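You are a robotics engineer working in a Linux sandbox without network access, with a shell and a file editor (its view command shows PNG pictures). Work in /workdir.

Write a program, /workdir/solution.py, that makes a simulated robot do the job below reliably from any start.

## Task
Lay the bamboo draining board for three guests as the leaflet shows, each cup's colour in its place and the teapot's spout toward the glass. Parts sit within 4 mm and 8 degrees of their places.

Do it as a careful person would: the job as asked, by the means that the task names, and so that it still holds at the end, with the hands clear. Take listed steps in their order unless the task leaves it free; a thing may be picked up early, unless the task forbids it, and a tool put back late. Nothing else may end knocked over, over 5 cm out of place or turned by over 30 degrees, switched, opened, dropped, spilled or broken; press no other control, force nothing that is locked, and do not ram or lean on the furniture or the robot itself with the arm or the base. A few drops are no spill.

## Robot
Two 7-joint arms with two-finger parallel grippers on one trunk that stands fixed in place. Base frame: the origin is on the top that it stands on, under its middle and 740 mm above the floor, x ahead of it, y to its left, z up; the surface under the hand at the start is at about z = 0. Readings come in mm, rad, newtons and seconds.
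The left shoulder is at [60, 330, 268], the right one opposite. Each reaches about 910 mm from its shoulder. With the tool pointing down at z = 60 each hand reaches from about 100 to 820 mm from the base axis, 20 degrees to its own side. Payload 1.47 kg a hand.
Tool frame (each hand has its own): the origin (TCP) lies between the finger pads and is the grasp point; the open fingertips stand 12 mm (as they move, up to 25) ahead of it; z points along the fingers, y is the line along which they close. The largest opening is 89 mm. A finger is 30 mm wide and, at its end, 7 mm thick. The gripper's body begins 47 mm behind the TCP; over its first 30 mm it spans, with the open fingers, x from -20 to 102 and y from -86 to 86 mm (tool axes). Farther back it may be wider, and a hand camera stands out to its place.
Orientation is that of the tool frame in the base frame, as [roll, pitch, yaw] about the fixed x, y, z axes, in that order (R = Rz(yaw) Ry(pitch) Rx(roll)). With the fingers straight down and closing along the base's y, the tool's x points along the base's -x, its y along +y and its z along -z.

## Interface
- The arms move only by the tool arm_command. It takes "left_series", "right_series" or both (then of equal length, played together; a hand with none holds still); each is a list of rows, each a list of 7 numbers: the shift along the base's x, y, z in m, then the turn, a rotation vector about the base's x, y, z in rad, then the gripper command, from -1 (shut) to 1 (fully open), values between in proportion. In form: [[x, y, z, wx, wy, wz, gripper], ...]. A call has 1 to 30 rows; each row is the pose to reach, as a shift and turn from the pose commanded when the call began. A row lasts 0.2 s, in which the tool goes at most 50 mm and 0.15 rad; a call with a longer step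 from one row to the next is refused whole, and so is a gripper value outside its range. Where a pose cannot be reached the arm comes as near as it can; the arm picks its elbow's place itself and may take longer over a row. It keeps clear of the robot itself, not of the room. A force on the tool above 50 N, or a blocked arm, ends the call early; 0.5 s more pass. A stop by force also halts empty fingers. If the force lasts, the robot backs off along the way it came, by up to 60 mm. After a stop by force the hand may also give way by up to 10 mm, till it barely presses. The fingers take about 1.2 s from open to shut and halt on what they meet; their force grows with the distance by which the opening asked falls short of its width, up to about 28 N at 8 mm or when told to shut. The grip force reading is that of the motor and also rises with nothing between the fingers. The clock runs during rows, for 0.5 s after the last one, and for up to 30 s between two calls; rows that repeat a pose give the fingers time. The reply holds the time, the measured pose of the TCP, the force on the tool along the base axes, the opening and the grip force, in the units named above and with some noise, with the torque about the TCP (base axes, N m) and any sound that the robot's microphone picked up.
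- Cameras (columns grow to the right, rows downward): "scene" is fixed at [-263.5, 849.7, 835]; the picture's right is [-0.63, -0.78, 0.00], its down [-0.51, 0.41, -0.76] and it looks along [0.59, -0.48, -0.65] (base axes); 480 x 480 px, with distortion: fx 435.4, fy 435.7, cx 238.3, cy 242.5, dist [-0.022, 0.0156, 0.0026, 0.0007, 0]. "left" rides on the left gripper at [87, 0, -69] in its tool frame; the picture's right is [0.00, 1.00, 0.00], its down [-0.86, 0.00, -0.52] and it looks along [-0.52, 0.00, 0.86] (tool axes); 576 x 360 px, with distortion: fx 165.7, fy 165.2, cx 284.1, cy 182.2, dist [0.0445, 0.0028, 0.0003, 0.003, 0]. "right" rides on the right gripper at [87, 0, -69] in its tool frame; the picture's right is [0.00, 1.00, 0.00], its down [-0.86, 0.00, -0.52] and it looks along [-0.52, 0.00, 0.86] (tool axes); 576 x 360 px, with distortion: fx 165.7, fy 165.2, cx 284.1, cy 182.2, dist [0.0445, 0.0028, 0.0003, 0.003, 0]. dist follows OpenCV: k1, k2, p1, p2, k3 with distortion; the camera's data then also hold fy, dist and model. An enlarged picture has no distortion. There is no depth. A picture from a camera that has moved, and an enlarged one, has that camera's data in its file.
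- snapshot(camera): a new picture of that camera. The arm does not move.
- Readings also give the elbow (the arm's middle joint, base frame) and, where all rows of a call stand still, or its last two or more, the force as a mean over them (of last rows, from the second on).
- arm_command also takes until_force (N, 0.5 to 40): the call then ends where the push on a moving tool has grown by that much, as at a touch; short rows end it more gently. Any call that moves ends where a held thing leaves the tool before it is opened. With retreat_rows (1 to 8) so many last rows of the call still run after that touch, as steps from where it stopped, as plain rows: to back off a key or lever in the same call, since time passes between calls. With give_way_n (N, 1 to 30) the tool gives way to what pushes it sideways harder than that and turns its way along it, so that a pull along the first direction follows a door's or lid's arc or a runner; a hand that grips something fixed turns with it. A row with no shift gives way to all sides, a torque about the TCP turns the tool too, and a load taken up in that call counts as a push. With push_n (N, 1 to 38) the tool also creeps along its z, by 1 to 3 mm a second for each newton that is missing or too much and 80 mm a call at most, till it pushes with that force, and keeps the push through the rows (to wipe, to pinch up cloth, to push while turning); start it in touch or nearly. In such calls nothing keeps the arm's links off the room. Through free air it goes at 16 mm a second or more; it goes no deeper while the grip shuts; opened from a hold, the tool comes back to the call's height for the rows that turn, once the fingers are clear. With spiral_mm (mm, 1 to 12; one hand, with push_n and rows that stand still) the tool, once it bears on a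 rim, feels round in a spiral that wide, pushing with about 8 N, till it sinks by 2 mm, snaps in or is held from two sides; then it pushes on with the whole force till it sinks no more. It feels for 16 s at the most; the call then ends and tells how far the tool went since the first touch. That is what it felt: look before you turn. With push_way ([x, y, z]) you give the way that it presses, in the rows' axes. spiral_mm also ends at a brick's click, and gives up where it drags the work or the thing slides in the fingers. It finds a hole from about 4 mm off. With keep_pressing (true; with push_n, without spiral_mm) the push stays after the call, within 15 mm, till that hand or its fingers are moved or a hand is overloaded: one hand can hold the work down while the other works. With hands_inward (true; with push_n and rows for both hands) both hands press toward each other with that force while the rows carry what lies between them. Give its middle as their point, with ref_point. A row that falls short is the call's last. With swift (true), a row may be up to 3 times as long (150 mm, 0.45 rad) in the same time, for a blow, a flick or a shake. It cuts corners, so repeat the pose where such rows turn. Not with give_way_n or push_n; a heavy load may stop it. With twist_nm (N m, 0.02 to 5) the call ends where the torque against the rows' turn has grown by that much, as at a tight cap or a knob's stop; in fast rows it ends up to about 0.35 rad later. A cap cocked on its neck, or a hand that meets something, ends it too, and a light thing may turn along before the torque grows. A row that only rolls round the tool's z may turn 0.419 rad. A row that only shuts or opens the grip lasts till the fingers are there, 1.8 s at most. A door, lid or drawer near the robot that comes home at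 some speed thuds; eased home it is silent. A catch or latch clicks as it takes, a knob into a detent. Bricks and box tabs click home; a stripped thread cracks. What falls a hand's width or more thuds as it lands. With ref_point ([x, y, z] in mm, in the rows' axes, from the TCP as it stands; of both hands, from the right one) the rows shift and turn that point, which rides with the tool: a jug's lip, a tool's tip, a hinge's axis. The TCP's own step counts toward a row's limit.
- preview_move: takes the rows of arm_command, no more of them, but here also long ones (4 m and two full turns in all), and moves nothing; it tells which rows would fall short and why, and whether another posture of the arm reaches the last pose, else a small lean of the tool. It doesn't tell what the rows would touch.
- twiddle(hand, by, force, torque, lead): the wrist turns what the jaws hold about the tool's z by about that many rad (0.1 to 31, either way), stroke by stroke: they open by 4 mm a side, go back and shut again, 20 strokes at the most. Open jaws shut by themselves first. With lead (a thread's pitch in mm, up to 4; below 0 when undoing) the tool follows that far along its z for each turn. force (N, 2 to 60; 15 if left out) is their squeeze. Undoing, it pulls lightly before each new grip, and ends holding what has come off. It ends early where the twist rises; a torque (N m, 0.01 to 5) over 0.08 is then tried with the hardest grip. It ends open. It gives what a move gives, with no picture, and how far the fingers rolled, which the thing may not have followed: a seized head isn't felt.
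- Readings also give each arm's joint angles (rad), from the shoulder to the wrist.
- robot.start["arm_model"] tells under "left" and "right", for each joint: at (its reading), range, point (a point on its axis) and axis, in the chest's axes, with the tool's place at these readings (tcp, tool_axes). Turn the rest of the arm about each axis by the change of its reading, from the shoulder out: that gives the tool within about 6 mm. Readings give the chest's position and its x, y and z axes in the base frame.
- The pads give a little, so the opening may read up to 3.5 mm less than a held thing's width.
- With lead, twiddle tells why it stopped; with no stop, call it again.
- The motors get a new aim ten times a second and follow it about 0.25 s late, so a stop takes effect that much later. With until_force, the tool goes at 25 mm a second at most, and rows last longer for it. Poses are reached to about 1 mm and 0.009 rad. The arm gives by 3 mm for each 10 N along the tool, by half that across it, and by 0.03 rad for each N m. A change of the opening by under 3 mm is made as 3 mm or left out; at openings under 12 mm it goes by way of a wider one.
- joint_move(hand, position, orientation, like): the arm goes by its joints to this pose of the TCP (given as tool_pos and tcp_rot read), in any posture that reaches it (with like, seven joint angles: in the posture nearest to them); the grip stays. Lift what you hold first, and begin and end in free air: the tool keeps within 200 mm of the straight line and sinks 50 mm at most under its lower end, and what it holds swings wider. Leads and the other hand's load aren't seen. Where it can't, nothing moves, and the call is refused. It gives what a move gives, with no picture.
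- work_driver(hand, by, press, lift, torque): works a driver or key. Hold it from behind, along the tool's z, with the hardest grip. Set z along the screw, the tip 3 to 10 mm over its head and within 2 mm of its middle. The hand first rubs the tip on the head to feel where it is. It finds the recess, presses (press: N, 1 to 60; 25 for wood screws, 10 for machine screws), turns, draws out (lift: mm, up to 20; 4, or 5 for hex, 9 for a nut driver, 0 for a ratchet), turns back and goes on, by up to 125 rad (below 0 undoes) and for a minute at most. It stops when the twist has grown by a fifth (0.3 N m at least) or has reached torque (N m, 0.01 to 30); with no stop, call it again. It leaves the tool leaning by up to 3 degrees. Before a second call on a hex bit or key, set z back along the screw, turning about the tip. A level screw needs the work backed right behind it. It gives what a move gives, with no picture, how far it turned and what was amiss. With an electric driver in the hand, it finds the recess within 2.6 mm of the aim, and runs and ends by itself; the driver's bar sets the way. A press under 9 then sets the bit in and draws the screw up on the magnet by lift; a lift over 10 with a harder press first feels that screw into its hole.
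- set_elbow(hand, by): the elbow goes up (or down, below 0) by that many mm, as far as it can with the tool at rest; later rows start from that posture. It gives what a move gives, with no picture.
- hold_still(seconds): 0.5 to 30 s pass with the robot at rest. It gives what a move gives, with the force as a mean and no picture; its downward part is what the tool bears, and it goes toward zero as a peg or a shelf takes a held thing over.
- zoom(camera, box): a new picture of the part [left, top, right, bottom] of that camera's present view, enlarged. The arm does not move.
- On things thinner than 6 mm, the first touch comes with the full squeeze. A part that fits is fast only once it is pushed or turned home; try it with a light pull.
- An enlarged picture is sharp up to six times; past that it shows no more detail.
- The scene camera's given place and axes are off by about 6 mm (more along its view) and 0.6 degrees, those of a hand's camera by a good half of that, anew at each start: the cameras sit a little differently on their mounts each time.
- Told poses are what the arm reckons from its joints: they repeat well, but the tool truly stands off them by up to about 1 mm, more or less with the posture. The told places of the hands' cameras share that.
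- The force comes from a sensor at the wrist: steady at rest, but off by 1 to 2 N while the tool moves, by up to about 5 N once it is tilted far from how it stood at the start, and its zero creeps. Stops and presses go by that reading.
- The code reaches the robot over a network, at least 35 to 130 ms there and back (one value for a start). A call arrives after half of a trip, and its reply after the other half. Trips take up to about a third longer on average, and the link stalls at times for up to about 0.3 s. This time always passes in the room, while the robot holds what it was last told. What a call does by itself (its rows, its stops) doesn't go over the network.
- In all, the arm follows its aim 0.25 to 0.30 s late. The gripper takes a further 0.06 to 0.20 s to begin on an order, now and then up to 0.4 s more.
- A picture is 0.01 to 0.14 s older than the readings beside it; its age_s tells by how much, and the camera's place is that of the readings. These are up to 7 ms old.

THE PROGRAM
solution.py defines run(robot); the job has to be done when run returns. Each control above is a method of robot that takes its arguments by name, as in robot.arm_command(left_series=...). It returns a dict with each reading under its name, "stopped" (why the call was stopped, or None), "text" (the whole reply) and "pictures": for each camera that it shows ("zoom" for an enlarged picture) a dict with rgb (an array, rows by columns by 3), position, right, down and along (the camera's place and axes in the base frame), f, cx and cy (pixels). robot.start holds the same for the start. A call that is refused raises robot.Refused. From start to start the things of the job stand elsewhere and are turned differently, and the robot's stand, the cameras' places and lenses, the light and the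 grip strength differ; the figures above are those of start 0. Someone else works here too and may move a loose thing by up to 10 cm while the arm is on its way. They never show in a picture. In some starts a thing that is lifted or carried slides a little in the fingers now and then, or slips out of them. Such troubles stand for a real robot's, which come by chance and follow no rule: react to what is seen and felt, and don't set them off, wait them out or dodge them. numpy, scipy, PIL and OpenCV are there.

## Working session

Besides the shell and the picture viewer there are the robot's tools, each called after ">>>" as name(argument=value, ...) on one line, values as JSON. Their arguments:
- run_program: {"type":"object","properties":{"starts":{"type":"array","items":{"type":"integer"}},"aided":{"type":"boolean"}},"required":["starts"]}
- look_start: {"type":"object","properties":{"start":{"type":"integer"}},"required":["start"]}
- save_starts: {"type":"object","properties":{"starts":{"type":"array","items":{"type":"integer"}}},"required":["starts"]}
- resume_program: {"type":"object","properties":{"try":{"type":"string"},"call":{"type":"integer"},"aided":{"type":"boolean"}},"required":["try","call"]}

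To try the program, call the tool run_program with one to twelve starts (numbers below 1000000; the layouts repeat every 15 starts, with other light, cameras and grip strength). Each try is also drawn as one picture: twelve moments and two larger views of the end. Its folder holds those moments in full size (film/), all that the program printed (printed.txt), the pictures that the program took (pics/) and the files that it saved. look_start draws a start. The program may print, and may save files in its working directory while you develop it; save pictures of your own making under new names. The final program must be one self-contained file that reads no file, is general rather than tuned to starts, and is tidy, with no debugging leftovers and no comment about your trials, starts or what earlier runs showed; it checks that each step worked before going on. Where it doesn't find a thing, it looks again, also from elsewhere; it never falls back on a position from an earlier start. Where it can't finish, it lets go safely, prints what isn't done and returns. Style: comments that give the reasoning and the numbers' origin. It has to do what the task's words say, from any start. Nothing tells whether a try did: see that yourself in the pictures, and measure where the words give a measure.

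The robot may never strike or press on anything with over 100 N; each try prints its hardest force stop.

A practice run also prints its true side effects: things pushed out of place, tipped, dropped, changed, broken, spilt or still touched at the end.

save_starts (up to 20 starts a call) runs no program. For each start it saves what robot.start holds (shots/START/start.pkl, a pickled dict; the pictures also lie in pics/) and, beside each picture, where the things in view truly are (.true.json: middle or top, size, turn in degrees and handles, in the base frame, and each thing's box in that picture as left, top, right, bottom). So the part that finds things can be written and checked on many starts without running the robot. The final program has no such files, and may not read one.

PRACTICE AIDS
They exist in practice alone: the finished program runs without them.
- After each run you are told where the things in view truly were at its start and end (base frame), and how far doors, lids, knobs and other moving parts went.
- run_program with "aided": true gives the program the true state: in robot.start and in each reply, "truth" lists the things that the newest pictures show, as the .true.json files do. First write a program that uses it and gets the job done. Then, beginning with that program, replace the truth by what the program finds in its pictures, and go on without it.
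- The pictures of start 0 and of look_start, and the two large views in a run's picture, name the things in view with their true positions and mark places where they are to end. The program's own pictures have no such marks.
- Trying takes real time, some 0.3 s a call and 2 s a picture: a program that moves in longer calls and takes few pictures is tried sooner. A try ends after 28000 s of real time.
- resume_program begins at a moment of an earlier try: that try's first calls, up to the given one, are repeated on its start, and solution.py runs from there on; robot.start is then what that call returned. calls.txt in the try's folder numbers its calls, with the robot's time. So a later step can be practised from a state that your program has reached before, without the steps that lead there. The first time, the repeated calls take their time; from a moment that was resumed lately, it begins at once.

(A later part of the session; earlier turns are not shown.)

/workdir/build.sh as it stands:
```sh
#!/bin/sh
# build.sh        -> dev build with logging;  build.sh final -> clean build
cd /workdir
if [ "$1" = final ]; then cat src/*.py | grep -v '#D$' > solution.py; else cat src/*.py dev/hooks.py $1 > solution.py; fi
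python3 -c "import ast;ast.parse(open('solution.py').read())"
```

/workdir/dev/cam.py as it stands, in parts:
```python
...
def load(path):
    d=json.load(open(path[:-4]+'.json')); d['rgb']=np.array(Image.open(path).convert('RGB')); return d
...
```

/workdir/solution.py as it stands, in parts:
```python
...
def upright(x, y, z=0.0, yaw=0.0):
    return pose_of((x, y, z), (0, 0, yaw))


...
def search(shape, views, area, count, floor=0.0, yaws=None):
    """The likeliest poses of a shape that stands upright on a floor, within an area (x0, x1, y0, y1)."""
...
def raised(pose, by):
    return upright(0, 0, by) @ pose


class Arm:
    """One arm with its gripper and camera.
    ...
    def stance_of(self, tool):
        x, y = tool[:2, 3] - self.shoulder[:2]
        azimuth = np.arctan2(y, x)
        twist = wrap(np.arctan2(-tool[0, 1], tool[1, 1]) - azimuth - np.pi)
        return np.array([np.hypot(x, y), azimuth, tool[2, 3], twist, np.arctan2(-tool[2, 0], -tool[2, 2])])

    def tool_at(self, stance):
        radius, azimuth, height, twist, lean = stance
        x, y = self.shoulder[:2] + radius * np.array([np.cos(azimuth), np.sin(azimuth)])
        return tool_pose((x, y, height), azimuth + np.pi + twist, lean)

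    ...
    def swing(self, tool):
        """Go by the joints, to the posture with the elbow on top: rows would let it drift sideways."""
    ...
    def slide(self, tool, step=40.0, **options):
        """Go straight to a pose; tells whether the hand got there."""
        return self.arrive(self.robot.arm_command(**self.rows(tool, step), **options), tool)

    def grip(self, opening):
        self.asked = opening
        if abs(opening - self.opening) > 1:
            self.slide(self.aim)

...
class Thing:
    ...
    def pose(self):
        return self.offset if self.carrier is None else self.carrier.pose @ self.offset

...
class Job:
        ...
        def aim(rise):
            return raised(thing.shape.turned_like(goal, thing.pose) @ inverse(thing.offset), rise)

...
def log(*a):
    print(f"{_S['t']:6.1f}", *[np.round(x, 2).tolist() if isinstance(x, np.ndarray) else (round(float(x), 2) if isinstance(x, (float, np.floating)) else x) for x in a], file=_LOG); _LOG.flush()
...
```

```bash
cd /workdir && cat src/60_planner.py dev/hooks.py lg.sh
```

```text
# ---------------------------------------------------------------------------
# Choosing the arm, the grip and the way.
# ---------------------------------------------------------------------------

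OPEN_TO_PICK, OPEN_TO_LEAVE = 14, 10  # wider than the part, both sides together
HOVER = 60.0                          # of the fingertips or a part's foot over their aim, for a first look
RELAY = 2.5                           # the cost of setting a part down on its way
LEANS = (0.0, 0.17, -0.17, 0.35, -0.35, 0.52, -0.52)


def grips_for(shape):
    """The tool's poses in a part's frame, each with a cost for being less than the plain one."""
    # The teapot is held by its belly, with the spout toward the camera or away from it.
    angles = [end + off for end in (0, np.pi) for off in (0, 0.4, -0.4)] if shape is TEAPOT else [0.0]
    # A coaster can be held toward one end, as far as the 30 mm pads stay on it.
    shifts = (0, 17, -17, 34, -34) if shape is COASTER else [0]
    for lean, angle, shift in itertools.product(LEANS, angles, shifts):
        # A leaning finger is set so that the part's axis runs slantwise over its pad from near the lower corner.
        aside = 20 * np.sin(lean)
        height = shape.tips + (15 - abs(aside)) * abs(np.sin(lean))
        grip = tool_pose((shift, 0, height), angle, lean) @ pose_of((-aside, 0, -fingertip(shape.width)))
        yield 6 * abs(lean) + abs(np.sin(angle)) + (shift / 25) ** 2, grip


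def hover_height(shape):
    return shape.height - shape.tips + HOVER


@dataclass
class Plan:
    cost: float
    arm: Arm = None
    pick: np.ndarray = None  # the tool's pose on the part
    spot: np.ndarray = None  # where on the table the part goes first; None if it goes straight to its place


class Planner:
    def __init__(self, scene, arms):
        self.scene, self.arms = scene, arms
        self.refused = []  # (arm, tool pose) that the robot turned out not to reach

    def link_room(self, arm, tool):
        """The robot keeps its links off itself but not off the wall or the leaflet."""
        tall = [row for thing in (self.scene.wall, self.scene.leaflet) if thing.offset is not None for row in thing.blocks()]
        return gap(arm.link_points(tool), np.array(tall)) - LINK_RADIUS

    def strain(self, arm, tool, rise, opening, blocks):
        """How awkward it is to come down to this pose from so far above it; infinite if it can't be done."""
        slack = min(arm.slack(tool), arm.slack(raised(tool, rise)))
        twist = abs(arm.stance_of(tool)[3])
        if slack < 0 or twist > MAX_TWIST or any(
                other is arm and apart(pose, tool) < 25 and np.abs(pose - tool)[:3, :3].max() < 0.3
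                for other, pose in self.refused):
            return np.inf
        points = apply(tool, hand_points(round(opening)))
        # What is lower than the fingertips is what the part stands on.
        room = min(gap(points, blocks[blocks[:, 5] > points[:, 2].min() - 0.5]), self.link_room(arm, tool))
        if room < 3:
            return np.inf
        # The robot keeps a wide berth of its other arm, and may refuse what comes near it.
        berth = min(np.hypot(*(points[:, :2] - other.shoulder[:2]).T).min() for other in self.arms if other is not arm)
        return ((max(0, 15 - room) / 10) ** 2 + (max(0, 40 - slack) / 30) ** 2
                + (max(0, 180 - berth) / 60) ** 2 + 0.05 * twist ** 2)

    def best_turn(self, arm, thing, pose, grip, rise, opening):
        """The strain and the tool's pose for the best of the ways round in which the part is the same."""
        blocks = self.scene.blocks(thing)
        tools = [pose @ upright(0, 0, 0, turn) @ grip for turn in np.arange(0, 6.28, thing.shape.period or np.pi / 12)]
        return min(((self.strain(arm, tool, rise, opening, blocks), tool) for tool in tools), key=lambda pair: pair[0])

    def best_place(self, arm, thing, goal, grip):
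        return self.best_turn(arm, thing, goal, grip, thing.sink + HOVER, thing.shape.width + OPEN_TO_LEAVE)

    def picks(self, thing, pose):
        """All workable (cost, arm, grip, tool) for the part at this pose, the best first."""
        shape = thing.shape
        options = [(cost + strain, arm, grip, tool) for arm in self.arms for cost, grip in grips_for(shape)
                   for strain, tool in [self.best_turn(arm, thing, pose, grip, hover_height(shape), shape.width + OPEN_TO_PICK)]]
        return sorted((option for option in options if option[0] < np.inf), key=lambda option: option[0])

    def best_move(self, thing, picks, goal):
        best = Plan(np.inf)
        for cost, arm, grip, tool in picks:
            if cost >= best.cost:
                break
            cost += self.best_place(arm, thing, goal, grip)[0]
            if cost < best.cost:
                best = Plan(cost, arm, tool)
        return best

    def free_spots(self, thing, arms):
        """Open places on the table, those first that lie at a handy distance (400 mm) for these arms."""
        x0, x1, y0, y1 = self.scene.table
        blocks, spots = self.scene.blocks(thing), []
        for x, y in itertools.product(np.arange(x0 + 80, x1 - 150, 30), np.arange(y0 + 80, y1 - 80, 30)):
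            room = gap(np.array([(x, y, 0)]), blocks) - thing.shape.radius
            if room > 25:
                stretch = max(abs(np.hypot(*(arm.shoulder[:2] - (x, y))) - 400) for arm in arms)
                spots.append((max(stretch, 80) + 4 * max(0, 45 - room), x, y))
        chosen = []
        for _, x, y in sorted(spots):
            if all(apart(spot, upright(x, y)) > 80 for spot in chosen):
                chosen.append(upright(x, y))
        turns = np.arange(0, thing.shape.period, np.pi / 3) if thing.shape.period else [0.0]
        return [spot @ upright(0, 0, 0, turn) for spot in chosen[:4] for turn in turns]

    def plan_for(self, thing):
        """Straight to its place if that is easy, else by way of the table, to change the grip or the hand."""
        picks = self.picks(thing, levelled(thing.pose))
        best = self.best_move(thing, picks, thing.goal)
        if picks and best.cost > 4:
            for spot in self.free_spots(thing, [picks[0][1]]) + self.free_spots(thing, self.arms):
                first = self.best_move(thing, picks, spot)
                if first.cost + RELAY < best.cost:
                    cost = first.cost + RELAY + self.best_move(thing, self.picks(thing, spot), thing.goal).cost
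                    if cost < best.cost:
                        best = Plan(cost, first.arm, first.pick, spot)
        return best

    def plan(self, thing):
        """The coasters are all alike, so the loose one that is easiest to move takes this one's part."""
        twins = [part for part in self.scene.parts if part is thing or (
            part.shape is thing.shape is COASTER and part.offset is not None and not part.is_home)]
        plans = []
        for twin in twins:
            thing.swap(twin)
            plans.append((self.plan_for(thing), twin))
            thing.swap(twin)
        best, twin = min(plans, key=lambda pair: pair[0].cost)
        if best.arm is None:
            raise NoRoom(f"no hand has room to move the {thing.name}")
        thing.swap(twin)
        return best

    def plan_aside(self, thing):
        """To some open place on the table."""
        picks = self.picks(thing, levelled(thing.pose))
        for spot in self.free_spots(thing, [picks[0][1]]) if picks else []:
            best = self.best_move(thing, picks, spot)
            if best.arm is not None and apart(spot, thing.pose) > 80:
                return Plan(best.cost, best.arm, best.pick, spot)
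        raise Trouble(f"no hand has room to move the {thing.name} aside")

    def way(self, arm, goal):
        """Stances that lead to a pose over everything, and no higher than needed: a part that slips falls less far.

        The first is straight over the hand and the last straight over the goal.
        """
        held = [thing for thing in self.scene.parts if thing.carrier is arm]
        # Someone may have moved a loose part by up to 100 mm, and a lost one may be anywhere, even on the board.
        unsure = [drum(part.shape.radius + 100, part.points[:, 2].max(), *part.pose[:2, 3]) for part in self.scene.loose()]
        unsure += [drum(2000, BOARD_TOP + part.shape.height) for part in self.scene.lost()]
        blocks = np.vstack([self.scene.blocks(*held), *((*block, 0) for block in unsure)])
        points = np.vstack([hand_points(round(arm.opening)),
                            *(apply(thing.offset, np.vstack(thing.shape.hulls)) for thing in held)])

        def clear(a, b, room):
            change = np.abs(b - a)
            count = 2 + int((change[0] + a[0] * change[1] + change[2] + 100 * change[3] + 300 * change[4]) / 20)
            tools = (arm.tool_at(stance) for stance in np.linspace(a, b, count))
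            return all(arm.slack(tool) >= -3 and gap(apply(tool, points), blocks) >= room
                       and self.link_room(arm, tool) >= min(room, 3) for tool in tools)

        ends = np.array([arm.stance_of(arm.aim), arm.stance_of(goal)])
        # To get round the leaflet or away from the wall, go at a middling radius, if that saves 90 mm of height.
        options = sorted(itertools.product(np.arange(ends[:, 2].min(), 460, 15), (0, 430, 330)),
                         key=lambda option: option[0] + 90 * bool(option[1]))
        for room, (height, radius) in itertools.product((20, 10, 2), options):
            first, last = np.maximum(ends, (-np.inf, -np.inf, height, -np.inf, -np.inf))
            stances = [first, *(np.array([radius, *end[1:]]) for end in (first, last) if radius), last]
            if all(clear(a, b, room) for a, b in zip(stances, stances[1:])):
                return stances
        raise OutOfReach(f"no clear way for the {arm.side} hand")

import pickle as _pk, time as _tm, os as _os
_LOG = open('log.txt', 'w')
_S = dict(n=0, truth=None, t=0.0)
def log(*a):
    print(f"{_S['t']:6.1f}", *[np.round(x, 2).tolist() if isinstance(x, np.ndarray) else (round(float(x), 2) if isinstance(x, (float, np.floating)) else x) for x in a], file=_LOG); _LOG.flush()
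def _pack(views):
    return [dict(jpg=cv2.imencode('.jpg', v.rgb, [cv2.IMWRITE_JPEG_QUALITY, 97, cv2.IMWRITE_JPEG_SAMPLING_FACTOR, cv2.IMWRITE_JPEG_SAMPLING_FACTOR_444])[1], tool=v.tool, told=v.told, camera=v.camera, f=v.f, centre=v.centre, free=np.packbits(v.free)) for v in views]
_DUMP = open('dump.pkl', 'wb')
def dump(kind, views, **extra):
    _S['n'] += 1
    _pk.dump(dict(kind=kind, n=_S['n'], t=_S['t'], views=_pack(views), truth=_S['truth'], **extra), _DUMP); _DUMP.flush()
    return _S['n']
def true_error(thing, pose):
    if not _S['truth']: return ''
    c = apply(pose, (0, 0, thing.shape.height / 2)); key = thing.name.split()[-1]
    T = [t for t in _S['truth'] if key in t['name']]
    if not T: return ''
    t = min(T, key=lambda t: np.linalg.norm(c - t['centre']))
    return 'err %s ttilt %s' % (np.round(c - t['centre'], 1).tolist(), t.get('tilt'))
class _Spy:
    def __init__(self, robot): self._r = robot
    def __getattr__(self, name):
        f = getattr(self._r, name)
        if name in ('start', 'Refused'): return f
        def call(**k):
            try: r = f(**k)
            except self._r.Refused as e:
                log('REFUSED', name, str(e)[:300], {a: np.round(b, 2).tolist() for a, b in k.items() if a in ('position', 'orientation')}); raise
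            _S['t'] = r.get('time_s', _S['t'])
            if r.get('truth'): _S['truth'] = r['truth']['things'] if isinstance(r['truth'], dict) else r['truth']
            if name != 'zoom' and name != 'preview_move':
                if r.get('stopped') and 'as much as was asked' not in r['stopped']: log('STOPPED', name, r['stopped'][:300])
                for l in r['text'].splitlines():
                    if 'sound' in l.lower() or 'heard' in l.lower(): log('SOUND', l[:200])
            if name == 'preview_move' and 'every row is in reach' not in r['text']: log('PREVIEW', r['text'][:400])
            return r
        return call
_run = run
def run(robot):
    t0 = _tm.time()
    try: _run(_Spy(robot))
    finally: log('real', _tm.time() - t0, 'cpu', _tm.process_time())
#!/bin/sh
# lg.sh run from to
awk -v a=${2:-0} -v b=${3:-99999} '$1>=a && $1<=b' runs/$1*/log.txt | sed 's/measure //; s/, / /g; s/   */ /g' | cut -c1-${W:-200}
```

```bash
cd /workdir && cat src/70_job.py
```

```text
# ---------------------------------------------------------------------------
# The job.
# ---------------------------------------------------------------------------

TOUCH = 5.0         # N; the force reading is off by up to 2 N while the tool moves
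EMPTY = 4.0         # the opening of fingers that have shut on nothing
SURVEY_HEIGHT = 300  # of the TCP, which keeps the fingertips over the leaflet's 265 mm
PARK_HEIGHT = 450    # over the other hand's camera, and so out of its pictures
TRIES = 12           # for one part
ALL_ROUND = (-2.1, 0.0, 2.1)  # twists at which the camera's 120 degrees add up to a circle


class Job:
    def __init__(self, robot):
        self.arms = [Arm(robot, side) for side in ("left", "right")]
        self.scene = Scene()
        self.planner = Planner(self.scene, self.arms)
        self.parked = set()

    # Moving about.

    def travel(self, arm, goal):
        """Straight up, across by the joints, and straight down to the goal."""
        stances = self.planner.way(arm, goal)
        log("  travel", arm.side, np.array(stances))  #D
        self.parked.discard(arm)
        rise = stances[0][2] - arm.aim[2, 3]
        if rise > 1 and not arm.slide(raised(arm.aim, rise)):
            raise Trouble(f"the {arm.side} hand could not rise")
        for a, b in zip(stances, stances[1:]):
            # The joints bow a way by about 12 mm in 160, which is within the room left for it.
            for stance in np.linspace(a, b, 2 + int(np.hypot(*(b - a)[[0, 2]]) / 160))[1:]:
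                arm.swing(arm.tool_at(stance))
        if not arm.slide(goal):
            raise OutOfReach(f"the {arm.side} hand could not come down")

    def park(self, arm):
        """High up and out to its own side, as far as the wall lets it."""
        if arm not in self.parked:
            sideways = self.scene.wall.pose[1, 3] - 150 - arm.shoulder[1]
            self.travel(arm, arm.tool_at((330, min(0.9 * arm.outward, np.arcsin(np.clip(sideways / 330, -0.3, 1))), PARK_HEIGHT, 0, 0)))
            self.parked.add(arm)

    def use(self, arm):
        for other in self.arms:
            if other is not arm:
                self.park(other)

    def look_from(self, arm, x, y, height, look, twists=ALL_ROUND):
        """The pictures that look() takes as the wrist turns, from over this point or as near to it as is easy."""
        self.use(arm)
        radius, azimuth, *_ = arm.stance_of(tool_pose((x, y, height), 0))
        views = []
        for twist in sorted(twists, reverse=bool(arm.stance_of(arm.aim)[3] > 0)):
            self.travel(arm, arm.tool_at((np.clip(radius, 330, 560), azimuth, height, twist, 0)))
            views += look()
        return views

    def handiest(self, x, y):
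        return min(self.arms, key=lambda arm: abs(np.hypot(*(arm.shoulder[:2] - (x, y))) - 400))

    # Finding things.

    def look_at_board(self, arm, count):
        """In so many pictures side by side."""
        cuts = np.linspace(-175, 175, count + 1)
        return [view for left, right in zip(cuts, cuts[1:]) for view in arm.look_at(
            apply(self.scene.board.pose, corners((left - 10, right + 10, -110, 110, BOARD_TOP, 100))))]

    def find_board(self):
        """Nothing is known yet, so the hands stay high, each in front of its own shoulder."""
        for arm in self.arms:
            arm.slide(raised(arm.aim, max(0, SURVEY_HEIGHT + 30 - arm.aim[2, 3])))
        views = []
        for twist, azimuth in ((0, -0.4), (2, -0.3), (-2, -0.3)):
            # The hand that is farther over on the other's side makes room first.
            for arm in sorted(self.arms, key=lambda arm: arm.outward * arm.aim[1, 3]):
                arm.swing(arm.tool_at((420, azimuth * arm.outward, SURVEY_HEIGHT + 30, twist, 0)))
                views += arm.look_wide(2)
            guesses = search(BOARD, views, (100, 650, -650, 650), 3)
            # The cameras' mounts are not measured yet, so pictures disagree by some millimetres.
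            pose, score, _ = best_fit(BOARD, guesses, views, FLAT * 7, (12, 8, 5, 3, 2))
            log("board", pose[:3, 3], score)  #D
            if score > THERE:
                self.scene.lay_out(pose)
                return
        raise Trouble("the board is not to be seen")

    def survey(self):
        """Each hand looks all round from two stations on its side, and measures its mount on the board."""
        scene, views = self.scene, []
        for arm in self.arms:
            x, y = scene.board.pose[:2, 3]
            high = [view for aside in (430, 150)
                    for view in self.look_from(arm, 350, y + arm.outward * aside, SURVEY_HEIGHT, lambda: arm.look_wide(3))]
            low = self.look_from(arm, x, y, 180, lambda: self.look_at_board(arm, 2))
            arm.mount, pose = fit_mount(BOARD, scene.board.pose, high + low)
            score, _ = support(BOARD, pose, low)
            log("mount", arm.mount[:3, 3], Rotation.from_matrix(arm.mount[:3, :3]).as_rotvec() * 1000, pose[:3, 3], np.degrees(yaw_of(pose)), score)  #D
            if score < FOUND:
                raise Trouble("the board is not where it was first seen")
            scene.board.put(pose)
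            views += high
        scene.find_leaflet(views)
        scene.find(scene.parts, views, scene.table)

    def look_for_lost(self, x, y, reach):
        """Look all round from over a point for whatever is missing."""
        lost = self.scene.lost()
        if lost:
            arm = self.handiest(x, y)
            views = self.look_from(arm, x, y, SURVEY_HEIGHT, lambda: arm.look_wide(3))
            x0, x1, y0, y1 = self.scene.table
            self.scene.find(lost, views, (max(x0, x - reach), min(x1, x + reach), max(y0, y - reach), min(y1, y + reach)))

    def look_everywhere(self):
        y = self.scene.board.pose[1, 3]
        for x, aside in ((480, -300), (480, 300), (200, 0), (250, -480), (250, 480)):
            self.look_for_lost(x, y + aside, 450)

    def check_board(self, views):
        """Measure the board afresh: a hand's errors then drop out of its aim."""
        scene = self.scene
        pose, score, seen = scene.measure(scene.board, views, 130, UPRIGHT)
        # From low down, the parts on it may leave too little in sight to tell anything.
        if seen > 0.25:
            if score < FOUND:
                raise Trouble("the board is not to be seen")
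            scene.board.put(pose)

    def check_board_round(self, arm, place, reach):
        self.check_board(arm.look_at(corners((*around(place, reach), BOARD_TOP, BOARD_TOP))))

    def check_neighbours(self, arm, place, thing):
        """Someone may have moved a thing by up to 100 mm, and the hand needs some 90 mm round it."""
        scene = self.scene
        views = arm.look_at(corners((*around(place, 170), 0, 50)))
        for other in (scene.board, *scene.loose()):
            if other is not thing and gap(place[None, :3, 3] * (1, 1, 0), np.array(other.blocks())) < 100:
                _, score, seen = scene.measure(other, views, 6, FLAT)
                if score < THERE and seen > 0.5:
                    self.look_nearby(other, views)

    def look_nearby(self, thing, views):
        """Search these pictures for a thing that is not where it was; tells whether it turned up."""
        scene, last, carrier = self.scene, thing.pose, thing.carrier
        if thing is scene.board:
            pose, score, seen = scene.measure(thing, views, 130, FLAT)
            found = score > FOUND and seen > 0.3
            thing.put(pose if found else last)
            return found
        thing.put(None)
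        scene.find([thing], views, around(last, 140))
        if thing.offset is None:
            thing.put(last, carrier)
            return False
        return True

    def measure_close(self, arm, thing, freedom):
        points = thing.points
        return self.scene.measure(thing, arm.look_at(1.2 * points - 0.2 * points.mean(axis=0)), 12, freedom)

    def sight(self, arm, thing, freedom):
        """Measure a part from close by.  If it is gone, look for it, and have the step begun again."""
        pose, score, seen = self.measure_close(arm, thing, freedom)
        if score > THERE and seen > 0.25:
            thing.put(pose, thing.carrier)
            return
        x, y = thing.pose[:2, 3]
        if not self.look_nearby(thing, arm.look_wide(2)):
            self.scene.forget(thing)
            self.look_for_lost(x, y, 250)
        raise Trouble(f"the {thing.name} is not where it was")

    def inspect(self):
        """Measure everything on the board from all round, and check the cups' colours."""
        scene = self.scene
        x, y = scene.board.pose[:2, 3]
        arm = self.handiest(x, y)
        views = self.look_from(arm, x, y, 220, lambda: self.look_at_board(arm, 3))
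        self.check_board(views)
        for part in scene.parts:
            if part.carrier is not None:
                # Little shows of a part that bears another; how that one stands tells the rest.
                bears = any(other.carrier is part for other in scene.parts)
                pose, score, seen = scene.measure(part, views, 6, FLAT if bears else ASKEW)
                if seen > 0.7 and score > THERE:
                    part.put(pose, part.carrier)
                elif seen > 0.7:
                    scene.forget(part)
                log("  inspect", part.name, None if part.offset is None else (inverse(part.goal) @ part.pose)[:3, 3], part.is_home)  #D
        for shape in (AROMA_CUP, TASTING_CUP):
            scene.sort_by_colour([part for part in scene.parts if part.shape is shape and part.carrier is not None], views)

    # Handling a part.

    def approach(self, arm, tool, rise):
        """Go to so far over a pose; one that the arm turns out not to reach is not planned again."""
        try:
            self.travel(arm, raised(tool, rise))
            if not arm.reaches(tool):
                raise OutOfReach(f"the {arm.side} hand does not reach down there")
        except OutOfReach:
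            self.planner.refused.append((arm, tool))
            raise

    def lower(self, arm, tool):
        """Come down feeling for a touch; what is met on the way is left again at once."""
        if not arm.slide(tool, 5, until_force=TOUCH):
            log("  stopped", arm.stopped, (arm.pose - tool)[:3, 3])  #D
            arm.slide(raised(arm.aim, 20))
            raise Trouble(f"the {arm.side} hand met something")

    def pick(self, thing, plan):
        arm, shape, planned = plan.arm, thing.shape, levelled(thing.pose)
        grip, opening = inverse(planned) @ plan.pick, shape.width + OPEN_TO_PICK
        on_table = planned[2, 3] < 3 and tilt_of(thing.pose) < 0.03
        self.use(arm)
        # The fingers narrow before they set out and widen only over the part.
        arm.grip(min(arm.asked, opening))
        self.approach(arm, plan.pick, hover_height(shape))
        arm.grip(opening)
        self.check_neighbours(arm, planned, thing)
        # Look from the hover, from just over the part, and with the fingers round it.
        for rise, freedom in ((shape.height - shape.tips + 10, FLAT), (0, UPRIGHT)):
            self.sight(arm, thing, freedom if on_table else ASKEW)
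            tool = shape.turned_like(levelled(thing.pose), planned) @ grip
            if apart(tool, plan.pick) > 10 or self.planner.strain(arm, tool, 0, opening, self.scene.blocks(thing)) == np.inf:
                raise Trouble(f"things have moved round the {thing.name}")
            self.lower(arm, raised(tool, rise))
        self.sight(arm, thing, UPRIGHT if on_table else ASKEW)
        arm.grip(0)
        log("  gripped", arm.opening, "offset", (inverse(arm.pose) @ thing.pose)[:3, 3])  #D
        # The pads give, so the opening reads up to 3.5 mm short.
        if abs(arm.opening - (shape.width - 1.5)) > 4:
            arm.grip(opening)
            raise Trouble(f"the fingers did not close on the {thing.name} as they should")
        thing.put(thing.pose, arm)
        self.check_hold(thing)
        arm.slide(raised(arm.aim, 20), 7)
        self.check_hold(thing)

    def check_hold(self, thing):
        """Measure how a part sits in the fingers, where it may have slid."""
        arm = thing.carrier
        pose, score, _ = self.measure_close(arm, thing, ASKEW)
        log("  hold", arm.opening, (inverse(arm.pose) @ pose)[:3, 3])  #D
        if score > THERE:
            thing.put(pose, arm)
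        elif arm.opening < thing.shape.width - 5.5:
            raise Trouble(f"the {thing.name} has slipped")

    def goal_seen(self, thing, spot, reach):
        """Where the held part is to go, by a fresh look."""
        if spot is not None:
            return spot
        arm, base = thing.carrier, thing.base
        self.check_board_round(arm, thing.goal, reach)
        if base is not self.scene.board:
            pose, score, seen = self.scene.measure(base, arm.look_at(base.points), 3, FLAT)
            if seen > 0.5 and score < THERE:
                self.scene.forget(base)
                raise Trouble(f"the {base.name} is not where it was")
            if seen > 0.5 and score > 0.65:
                base.put(pose, base.carrier)
        return thing.goal

    def carry(self, thing, spot, sink):
        """Bring the held part over its goal, and after it if that has been moved meanwhile."""
        arm, goal = thing.carrier, thing.goal if spot is None else spot
        for _ in range(4):
            strain, tool = self.planner.best_place(arm, thing, goal, inverse(thing.offset))
            if strain == np.inf:
                break
            try:
                self.approach(arm, tool, sink + HOVER)
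            except OutOfReach:
                continue
            finally:
                self.check_hold(thing)
            planned, goal = goal, self.goal_seen(thing, spot, 150)
            self.check_neighbours(arm, goal, thing)
            if apart(planned, goal) < 10:
                return goal
        raise Trouble(f"the {arm.side} hand has no room to set the {thing.name} down")

    def place(self, thing, spot):
        """Set the held part into its seat, or down on this spot of the table."""
        arm, sink = thing.carrier, thing.sink if spot is None else 0
        goal = self.carry(thing, spot, sink)

        def aim(rise):
            return raised(thing.shape.turned_like(goal, thing.pose) @ inverse(thing.offset), rise)

        self.lower(arm, aim(sink + 5))
        for attempt in range(4):
            self.check_hold(thing)
            goal = self.goal_seen(thing, spot, 110)
            arm.slide(aim(sink + 2))
            log("  over", (inverse(goal) @ thing.pose)[:3, 3], "tool err", (arm.pose - arm.aim)[:3, 3])  #D
            arm.slide(aim(-8), 2, until_force=TOUCH - 1)
            log("  down", (inverse(goal) @ thing.pose)[:3, 3], bool(arm.stopped))  #D
            if attempt > 0 and thing.pose[2, 3] - goal[2, 3] > 3:
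                # Twice on the seat's edge: the aim is off by more than the play, so feel round for the seat.
                arm.slide(arm.aim, push_n=6, spiral_mm=4, push_way=[0, 0, -1])
                log("  spiral", (inverse(goal) @ thing.pose)[:3, 3], arm.reply["text"][:500])  #D
            if thing.pose[2, 3] - goal[2, 3] < 3 or attempt == 3:
                break
            arm.slide(raised(arm.aim, 5))
        self.let_go(thing, goal, spot is None)

    def let_go(self, thing, goal, on_base):
        arm, shape = thing.carrier, thing.shape
        pose = shape.turned_like(thing.pose, goal)
        arm.grip(shape.width + OPEN_TO_LEAVE)
        thing.put(pose, thing.base if on_base else None)
        # Slowly, in case the part clings to a pad.
        arm.slide(raised(arm.aim, shape.height - shape.tips + 15), 12)
        if on_base:
            self.check_board_round(arm, goal, 110)
        self.sight(arm, thing, ASKEW)
        log("  left", (inverse(thing.goal if on_base else goal) @ thing.pose)[:3, 3], "home", thing.is_home)  #D

    def free_hand(self, thing):
        """After trouble with a part in the hand: set it down on the table, or find where it fell."""
        arm = thing.carrier
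        for spot in self.planner.free_spots(thing, [arm]):
            arm.grip(0)
            if arm.opening < EMPTY:
                x, y = thing.pose[:2, 3]
                self.scene.forget(thing)
                self.look_for_lost(x, y, 300)
                if any(part.carrier is not None for part in self.scene.parts):
                    self.inspect()
                return
            try:
                return self.place(thing, spot)
            except Trouble as trouble:
                log("TROUBLE (free_hand)", trouble)  #D
                if thing.carrier is not arm:
                    return
        # No spot will do, so let it down on whatever is below.
        arm.slide(raised(arm.aim, -thing.pose[2, 3] - 5), 5, until_force=TOUCH)
        self.let_go(thing, thing.pose, False)

    def move(self, thing, plan):
        log(thing.name, "plan", plan.cost, plan.arm.side, plan.arm.stance_of(plan.pick), None if plan.spot is None else plan.spot[:2, 3])  #D
        try:
            self.pick(thing, plan)
            self.place(thing, plan.spot)
        except Trouble as trouble:
            log("TROUBLE (move)", trouble)  #D
            if thing.carrier is plan.arm:
                self.free_hand(thing)
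            raise

    def advance(self, thing):
        """Do the one thing that brings this part nearer to its place."""
        scene, planner = self.scene, self.planner
        # Parts that are up on the board or on another, but not in their places; the uppermost first.
        strays = [part for part in reversed(scene.parts)
                  if part is not thing and part.offset is not None and part.pose[2, 3] > 10 and not part.is_home]
        if thing.offset is None:
            self.look_everywhere()
        elif strays:
            self.move(strays[0], planner.plan_aside(strays[0]))
        else:
            try:
                plan = planner.plan(thing)
            except NoRoom:
                others = [part for part in scene.loose() if part is not thing and apart(part.pose, thing.pose) < 150]
                if not others:
                    raise
                thing = min(others, key=lambda part: apart(part.pose, thing.pose))
                plan = planner.plan_aside(thing)
            self.move(thing, plan)

    def lay_parts(self):
        """Work on the first part that is not in its place; after any trouble, go on from what is then seen."""
        tries = dict.fromkeys(self.scene.parts, 0)
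        while waiting := [part for part in self.scene.parts if not part.is_home]:
            thing = waiting[0]
            tries[thing] += 4 if thing.offset is None else 1
            if tries[thing] > TRIES:
                raise Trouble(f"giving up on the {thing.name}")
            try:
                self.advance(thing)
            except Trouble as trouble:
                print(trouble)
                log("TROUBLE", trouble)  #D

    def work(self):
        self.find_board()
        self.survey()
        self.look_everywhere()
        for _ in range(3):
            self.lay_parts()
            self.inspect()
            if all(part.is_home for part in self.scene.parts):
                break

    def retire(self):
        for arm in self.arms:
            try:
                self.park(arm)
            except Trouble:
                arm.slide(raised(arm.aim, max(0, SURVEY_HEIGHT - arm.aim[2, 3])))


def run(robot):
    job = Job(robot)
    try:
        job.work()
    except Trouble as trouble:
        print(trouble)
    job.retire()
    undone = [part.name for part in job.scene.parts if not part.is_home]
    print("Not done: " + ", ".join(undone) if undone else "The board is laid.")
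```

```bash
cd /workdir && ls runs | tail -8 && grep -h -E "REFUSED|PREVIEW" runs/013_*/log.txt runs/012*/log.txt | cut -c1-420 | head -30; ls dev
```

```text
011_start37
011_start42
011_start43
012_start26
013_start16
013_start33
013_start40
013_start58
 526.5 PREVIEW left hand would fall short: row 1, 2 (row 1: the arm would meet the robot's body; short by 30.0 mm and 0.0 rad; another posture of the arm reaches the last pose)
 541.8 REFUSED joint_move it found no way there; nothing moved {'position': [172.24, 279.22, 371.75], 'orientation': [3.14, -0.17, 1.82]}
 546.4 REFUSED joint_move it found no way there; nothing moved {'position': [176.4, 262.74, 101.75], 'orientation': [3.14, 0.17, -1.32]}
 551.7 REFUSED joint_move it found no way there; nothing moved {'position': [172.76, 277.19, 374.02], 'orientation': [3.14, -0.52, 1.82]}
 551.7 REFUSED joint_move it found no way there; nothing moved {'position': [168.28, 294.92, 373.32], 'orientation': [3.14, 0.35, -1.32]}
 492.5 REFUSED joint_move it found no way there; nothing moved {'position': [212.82, 226.84, 191.16], 'orientation': [3.14, 0.0, -0.66]}
 492.5 REFUSED joint_move it found no way there; nothing moved {'position': [212.22, 227.86, 186.92], 'orientation': [3.14, 0.0, -0.14]}
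 492.5 REFUSED joint_move it found no way there; nothing moved {'position': [210.82, 226.97, 186.95], 'orientation': [3.14, -0.0, 1.43]}
 492.5 REFUSED joint_move it found no way there; nothing moved {'position': [211.5, 227.73, 187.08], 'orientation': [3.14, 0.0, 0.39]}
cam.py
fitdev.py
hooks.py
j1.py
j2.py
j3.py
j4.py
j5.py
j6.py
kin.py
m1.py
m2.py
m3.py
m4.py
m5.py
m6.py
p1.py
pk.py
s1.py
v1.py
x1.py
x2.py
x3.py
x4.py
x5.py
x6.py
x7.py
x_base.py
```

```bash
cd /workdir && cat dev/x7.py | head -50; cat dev/x_base.py | head -40; ./lg.sh 013_start40 470 560 | grep -v measure | cut -c1-220 | head -70; python3 - <<'E'
import pickle
s=pickle.load(open('shots/0/start.pkl','rb'))
import pprint; pprint.pprint(s['arm_model']['left'])
E
```

```text
def run(robot):
    t0=_tm.time()
    arms=[Arm(robot,k) for k in ('left','right')]; views=[]
    for a in arms:
        if a.pose[2,3]<330: a.slide(raised(a.pose,330-a.pose[2,3]))
    for a in sorted(arms,key=lambda a:a.outward*a.pose[1,3]):
        a.swing(a.tool_at((420,-0.4*a.outward,330,0,0)))
    for a in arms: views+=a.look_wide(2)
    save_views('first',views)
    C=[fit(BOARD,p,views,np.array([20,20,0,0,0,.1]),(12,8,5,3,2)) for p in search(BOARD,views,(100,600,-600,600),3)]
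    log([(np.round(p[:2,3]).tolist(),round(np.degrees(yaw_of(p))),np.round(support(BOARD,p,views),2).tolist()) for p in C],_tm.time()-t0)
    bp=C[0]; wall=bp[1,3]+TABLE_HALF
    def park(a):
        az=0.9*a.outward
        if a.outward>0: az=min(az,np.arcsin(np.clip((wall-150-330)/330,-.3,1)))
        a.swing(a.tool_at((330,az,450,0,0)))
    park(arms[1]); S=[]
    for a in arms:
        s=a.stance_of(bp); s=np.array([np.clip(s[0],330,560),s[1],330,0,0]); views=[]
        for z,tw in ((330,(-2,0,2)),(180,(2,0,-2))):
            for t in tw:
                s[2:4]=z,t; a.swing(a.tool_at(s))
                for box in ((-180,10,-110,110,35,35),(-10,180,-110,110,35,35)): views+=a.look_at(apply(bp,corners(box)))
        a.mount,bp=fit_mount(BOARD,bp,views); log('mount',a.mount[:3,3],Rotation.from_matrix(a.mount[:3,:3]).as_rotvec()*1000,bp[:3,3],np.degrees(yaw_of(bp)),np.array(support(BOARD,bp,views)))
        tw=[-2.1,0,2.1]
        for dy in (150,430):
            P=upright(350,bp[1,3]+a.outward*dy); s=a.stance_of(P); s=np.array([np.clip(s[0],330,560),s[1],290,0,0])
            for t in tw:
                s[3]=t; a.swing(a.tool_at(s)); S+=a.look_wide(3)
            tw=tw[::-1]; log(s,a.link_points(a.aim))
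        park(a)
    save_views('survey',S,board=bp,truth=robot.start.get('truth')); log(_tm.time()-t0)
import numpy as np, cv2, pickle, time
from scipy.spatial.transform import Rotation as Rot
LOG=open('log.txt','w')
def log(*a):
    print(*a,file=LOG); LOG.flush()
def down(psi):
    # psi: heading of the camera's view (tool -x) in the base frame
    c,s=np.cos(psi),np.sin(psi)
    return np.array([[-c,-s,0],[-s,c,0],[0,0,-1.]])
class Arm:
    def __init__(s,robot,side):
        s.robot,s.side=robot,side; s.grip=1.0; s.take(robot.start)
    def take(s,r):
        s.r=r; s.p=np.array(r[s.side+'_tool_pos']); s.R=Rot.from_euler('xyz',r[s.side+'_tcp_rot']).as_matrix()
        s.q=np.array(r[s.side+'_joint angles']); s.w=r[s.side+'_grip_width']; s.f=np.array(r[s.side+'_wrist_force'])
    def go(s,p,R=None,grip=None,step=40,**kw):
        p=np.array(p,float); R=s.R if R is None else R
        if grip is not None: s.grip=grip
        d=p-s.p; w=Rot.from_matrix(R@s.R.T).as_rotvec()
        n=int(max(1,np.ceil(np.linalg.norm(d)/step),np.ceil(np.linalg.norm(w)/0.14)))
        n=min(n,30)
        rows=[[*(d*k/n/1000),*(w*k/n),s.grip] for k in range(1,n+1)]
        t=time.time()
        r=s.robot.arm_command(**{s.side+'_series':[[float(x) for x in row] for row in rows]},**kw); s.take(r)
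        log('go',s.side,np.round(p,1),'err',np.round(s.p-p,1),np.round(Rot.from_matrix(s.R@R.T).as_rotvec(),3),'q',s.q,'f',s.f,'w',s.w,'t',r['time_s'],r['stopped'],list(r['pictures']),'real %.1f'%(time.time()-t))
        return r
    def jm(s,p,R,like=None):
        t=time.time()
        kw={} if like is None else {'like':[float(x) for x in like]}
        r=s.robot.joint_move(hand=s.side,position=[float(x) for x in p],orientation=[float(x) for x in Rot.from_matrix(R).as_euler('xyz')],**kw); s.take(r)
        log('jm',s.side,np.round(p,1),'err',np.round(s.p-p,1),np.round(Rot.from_matrix(s.R@R.T).as_rotvec(),3),'q',s.q,'t',r['time_s'],r['stopped'],'real %.1f'%(time.time()-t))
        return r
    def cam(s):
        return s.p+s.R@np.array([87,0,-69.]), s.R@np.array([[0,1,0],[-0.856,0,-0.517],[-0.517,0,0.856]]).T
    def zoom(s,P,rad):
        c,M=s.cam(); X=M.T@(np.array(P)-c); x,y=X[:2]/X[2]; r2=x*x+y*y; k=1+0.0445*r2
        u=284+165.7*x*k; v=182+165.7*y*k; h=max(30,165.7*rad/X[2])
        box=[max(0,u-h*1.6),max(0,v-h),min(576,u+1.6*h),min(360,v+h)]
        t=time.time()
        r=s.robot.zoom(camera=s.side,box=[int(round(b)) for b in box]); log('zoom',np.round(box),r['text'],'real %.1f'%(time.time()-t))
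 470.3 gripped 52.1 offset [-0.03 -0.28 30.72]
 470.3 105 green cups' coaster moved [0.98 -1.17 -0.0] tilt 0.58 yaw -0.01 sup 0.74 seen 0.81 err [0.9 -1.6 -1.2] ttilt 0
 470.3 hold 52.1 [0.21 1.22 30.73]
 471.8 106 green cups' coaster moved [-0.04 0.05 0.07] tilt 0.19 yaw 0.0 sup 0.77 seen 0.81 err [-0.1 -1.6 -0.8] ttilt 0
 471.8 hold 52.1 [0.2 1.16 30.66]
 471.8 travel left [[441.9 -0.07 154.86 0.62 0.0] [285.56 -0.81 154.86 -0.76 -0.0]]
 476.5 107 green cups' coaster moved [1.67 -0.8 -1.99] tilt 0.43 yaw -0.23 sup 0.7 seen 0.82 err [0.0 -0.1 -1.4] ttilt 0
 476.5 hold 52.1 [1.0 -0.51 32.65]
 476.5 108 board moved [-0.02 0.08 0.9] tilt 0.0 yaw 0.09 sup 0.97 seen 0.16 err [0.7 -0.6 0.1] ttilt 0
 476.5 109 board moved [-0.4 0.33 0.0] tilt 0.0 yaw -0.01 sup 0.97 seen 0.16 err [0.4 -0.3 -0.8] ttilt 0
 479.9 110 green cups' coaster moved [-0.33 -0.04 0.43] tilt 0.31 yaw 0.13 sup 0.76 seen 0.82 err [0.1 0.4 -0.9] ttilt 0
 479.9 hold 52.1 [1.04 -0.18 32.22]
 479.9 111 board moved [-0.44 0.49 0.46] tilt 0.0 yaw 0.02 sup 0.98 seen 0.12 err [0.3 -0.2 -0.3] ttilt 0
 481.2 over [0.05 0.09 8.64] tool err [0.06 -0.1 0.64]
 483.2 down [0.78 0.29 -0.26] True
 485.4 112 board moved [-0.17 0.4 0.5] tilt 0.0 yaw 0.01 sup 0.98 seen 0.14 err [0.6 -0.3 -0.3] ttilt 0
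 485.4 113 green cups' coaster moved [0.63 -0.46 0.53] tilt 0.57 yaw 0.02 sup 0.78 seen 1.0 err [0.9 -0.7 -0.5] ttilt 0
 485.4 left [1.25 0.92 0.27] home True
 485.4 white cups' coaster plan 0.18 left [296.45 -0.28 30.54 0.24 0.0] None
 485.4 travel left [[284.81 -0.82 114.7 -0.76 0.0] [296.45 -0.28 114.7 0.24 0.0]]
 492.4 114 board moved [-0.29 0.14 -0.0] tilt 0.0 yaw 0.11 sup 0.96 seen 0.22 err [0.5 -0.5 -0.8] ttilt 0
 492.4 115 white cups' coaster moved [-0.19 -0.54 -0.0] tilt 0.0 yaw 0.17 sup 0.76 seen 1.0 err [-0.1 -1.5 -0.5] ttilt 0
 495.4 116 white cups' coaster moved [-0.41 0.32 -0.56] tilt 0.0 yaw -0.13 sup 0.78 seen 1.0 err [-0.5 -1.2 -1.1] ttilt 0
 497.0 117 white cups' coaster moved [-0.05 -0.14 -0.31] tilt 0.0 yaw 0.02 sup 0.74 seen 1.0 err [-0.5 -1.4 -1.4] ttilt 0
 498.9 gripped 52.1 offset [-0.33 -0.51 31.47]
 498.9 118 white cups' coaster moved [-0.41 -1.35 0.19] tilt 0.4 yaw -0.23 sup 0.76 seen 0.82 err [0.1 -0.7 -1.2] ttilt 0
 498.9 hold 52.1 [-0.69 0.85 31.28]
 500.5 119 white cups' coaster moved [-0.05 0.14 0.45] tilt 0.46 yaw -0.01 sup 0.78 seen 0.82 err [-0.3 -1.3 -0.0] ttilt 0
 500.5 hold 52.1 [-0.74 0.71 30.84]
 500.5 travel left [[295.93 -0.28 154.98 0.25 0.0] [376.05 -1.02 154.98 -0.55 -0.0]]
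 505.3 120 white cups' coaster moved [1.4 0.55 -0.05] tilt 0.37 yaw 0.19 sup 0.79 seen 0.82 err [-0.1 -0.2 -0.2] ttilt 0
 505.3 hold 52.1 [-1.29 -0.69 30.89]
 505.3 121 board moved [-0.33 0.34 0.59] tilt 0.0 yaw 0.01 sup 0.97 seen 0.15 err [0.4 -0.3 -0.2] ttilt 0
 505.3 122 board moved [-0.19 0.15 0.0] tilt 0.0 yaw -0.17 sup 0.96 seen 0.16 err [0.6 -0.5 -0.8] ttilt 0
 508.7 123 white cups' coaster moved [-0.26 -0.29 -0.28] tilt 0.35 yaw -0.1 sup 0.73 seen 0.82 err [0.4 0.0 -0.3] ttilt 0
 508.7 hold 52.1 [-1.0 -0.43 31.18]
 508.7 124 board moved [-0.48 0.33 0.85] tilt 0.0 yaw 0.04 sup 0.96 seen 0.14 err [0.3 -0.3 0.1] ttilt 0
 510.1 over [-0.28 0.03 8.58] tool err [0.04 0.48 0.58]
 512.0 down [0.46 0.47 -0.31] True
 514.0 125 board moved [-0.41 0.33 0.76] tilt 0.0 yaw 0.04 sup 0.97 seen 0.12 err [0.3 -0.3 -0.0] ttilt 0
 514.0 126 white cups' coaster moved [-0.24 0.12 -0.14] tilt 0.17 yaw 0.03 sup 0.83 seen 1.0 err [0.0 0.2 -1.2] ttilt 0
 514.0 left [0.35 0.23 -0.45] home True
 514.0 blue cups' coaster plan 4.48 left [124.55 -0.44 35.02 2.26 -0.52] None
 514.0 travel left [[376.34 -1.03 368.6 -0.55 -0.0] [124.55 -0.44 368.6 2.26 -0.52]]
 526.5 PREVIEW left hand would fall short: row 1 2 (row 1: the arm would meet the robot's body; short by 30.0 mm and 0.0 rad; another posture of the arm reaches the last pose)
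 526.5 TROUBLE (move) the left hand does not reach down there
 526.5 TROUBLE the left hand does not reach down there
 526.5 blue cups' coaster plan 5.82 right [619.38 1.39 32.75 0.43 -0.17] None
 526.5 travel left [[124.55 -0.44 359.02 2.26 -0.52] [330.0 0.72 450.0 0.0 0.0]]
 535.5 travel right [[330.0 -0.9 450.0 0.0 0.0] [619.38 1.39 371.75 0.43 -0.17]]
 541.8 REFUSED joint_move it found no way there; nothing moved {'position': [172.24 279.22 371.75] 'orientation': [3.14 -0.17 1.82]}
 541.8 TROUBLE (move) the right arm finds no way
 541.8 TROUBLE the right arm finds no way
 541.8 blue cups' coaster plan 5.84 right [603.96 1.38 32.75 -2.7 0.17] None
 541.8 travel right [[474.69 0.24 410.88 0.21 -0.08] [603.96 1.38 101.75 -2.7 0.17]]
 546.4 REFUSED joint_move it found no way there; nothing moved {'position': [176.4 262.74 101.75] 'orientation': [3.14 0.17 -1.32]}
 546.4 TROUBLE (move) the right arm finds no way
 546.4 TROUBLE the right arm finds no way
 546.4 blue cups' coaster plan 6.94 right [617.47 1.39 35.02 0.43 -0.52] None
 546.4 travel right [[560.87 1.0 374.02 -1.73 0.09] [617.47 1.39 374.02 0.43 -0.52]]
 551.7 REFUSED joint_move it found no way there; nothing moved {'position': [172.76 277.19 374.02] 'orientation': [3.14 -0.52 1.82]}
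 551.7 TROUBLE (move) the right arm finds no way
 551.7 TROUBLE the right arm finds no way
 551.7 blue cups' coaster plan 7.86 right [634.13 1.4 34.32 -2.72 0.35] None
 551.7 travel right [[560.87 1.0 374.02 -1.73 0.09] [634.13 1.4 373.32 -2.72 0.35]]
 551.7 REFUSED joint_move it found no way there; nothing moved {'position': [168.28 294.92 373.32] 'orientation': [3.14 0.35 -1.32]}
 551.7 TROUBLE (move) the right arm finds no way
 551.7 TROUBLE the right arm finds no way
 551.7 TROUBLE no hand has room to move the blue cups' coaster
 551.7 TROUBLE no hand has room to move the blue cups' coaster
{'at': [-0.9526, -0.46757, 0.57491, 2.06019, 0.24836, 1.48493, 2.69147],
 'axis': [[0.0, 0.0, -1.0],
          [-0.8149, 0.5796, 0.0],
          [0.2613, 0.3673, -0.8926],
          [-0.4026, 0.8819, 0.2451],
          [-0.8971, -0.4334, 0.0857],
          [-0.435, 0.9005, 0.0002],
          [0.0001, -0.0002, 1.0]],
 'point': [[60.0, 330.0, 0.0],
           [60.0, 330.0, 0.0],
           [-16.6, 222.4, 261.6],
           [29.5, 237.9, 281.4],
           [350.9, 371.9, 326.9],
           [350.9, 371.9, 326.9],
           [419.3, 405.0, 229.9]],
 'range': [[-3.05433, 3.05433],
           [-2.02458, 2.05949],
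           [-3.05433, 3.05433],
           [-0.05236, 3.15905],
           [-3.05433, 3.05433],
           [-1.65806, 3.10669],
           [-3.05433, 3.05433]],
 'slides': [False, False, False, False, False, False, False],
 'tcp': [419.3, 405.0, 80.1],
 'tool_axes': [[-1.0, 0.0001, 0.0001],
               [0.0001, 1.0, 0.0002],
               [-0.0001, 0.0002, -1.0]]}
```

```bash
cd /workdir && ls runs/013_start40 runs/013_start40/film
```

```text
runs/013_start40:
calls.txt
dump.pkl
film
film.png
log.txt
pics
printed.txt
solution.py

runs/013_start40/film:
00_0s.png
01_27s.png
02_52s.png
03_79s.png
04_128s.png
05_160s.png
06_189s.png
07_250s.png
08_311s.png
09_389s.png
10_480s.png
11_562s.png
```

```bash
cd /workdir && cat > dev/x8.py <<'E'

import re
def _ray(robot, arm, tools):
    rows=[[*((t[:3,3]-arm.aim[:3,3])/1000).tolist(), *Rotation.from_matrix(t[:3,:3]@arm.aim[:3,:3].T).as_rotvec().tolist(), 0.5] for t in tools]
    try: t=robot.preview_move(**{arm.side+'_series':rows})['text']
    except robot.Refused as e: return -2,str(e)[:80]
    if 'every row is in reach' in t: return len(tools),''
    m=re.search(r'fall short: rows? (\d+)',t)
    why=re.search(r'\(row \d+: ([^;]*);',t)
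    return (int(m.group(1))-1 if m else -1),(why.group(1) if why else t[:200])+(' +other' if 'another posture of the arm reaches' in t else '')
def run(robot):
    L,R=arms=[Arm(robot,k) for k in ('left','right')]
    for a in arms:
        if a.pose[2,3]<330: a.slide(raised(a.pose,330-a.pose[2,3]))
    for a in sorted(arms,key=lambda a:a.outward*a.pose[1,3]):
        a.swing(a.tool_at((420,-0.4*a.outward,330,0,0)))
    for a in arms: a.grip(66)
    D=np.arange(300,59,-10)
    for park in ((330,.72,450,0,0),(550,.4,450,0,0),(330,2.6,450,0,0)):
        L.swing(L.tool_at(park)); log('PARK',park,L.reply['left_elbow'])
        for twist in (0,1.6,-1.6):
            R.swing(R.tool_at((480,1.1,200,twist,0)))
            for z,lean in ((33,0),(110,0),(200,0)):
                out=[]
                for az in (-1.3,-0.9,-0.5,-0.2):
                    T=[]
                    for d in D:
                        p=upright(60+d*np.cos(az),330+d*np.sin(az),z); s=R.stance_of(p); s[3:]=twist,lean; T.append(R.tool_at(s))
                    k,why=_ray(robot,R,T); out.append((az,int(D[k-1]) if k>0 else k,why[-32:]))
                log(twist,z,out)
        R.swing(R.tool_at((480,1.1,330,0,0)))
    R.swing(R.tool_at((330,-.9,450,0,0)))
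    L.swing(L.tool_at((330,0,450,0,0)))
    D=np.arange(260,59,-10)
    for twist in (0,.5,1,1.57,2.1,2.6,2.9,-1,-1.57,-2.1,-2.6):
        L.swing(L.tool_at((330,-.3,300,twist,0)))
        for z in (33,110):
            out=[]
            for lean in (0,.17,.35,.52,-.17,-.35,-.52):
                k,why=_ray(robot,L,[L.tool_at((d,-.3,z,twist,lean)) for d in D]); out.append((lean,int(D[k-1]) if k>0 else k,why[-14:]))
            log(twist,z,out)
E
./build.sh dev/x8.py && tail -5 solution.py
```

```text
        for z in (33,110):
            out=[]
            for lean in (0,.17,.35,.52,-.17,-.35,-.52):
                k,why=_ray(robot,L,[L.tool_at((d,-.3,z,twist,lean)) for d in D]); out.append((lean,int(D[k-1]) if k>0 else k,why[-14:]))
            log(twist,z,out)
```

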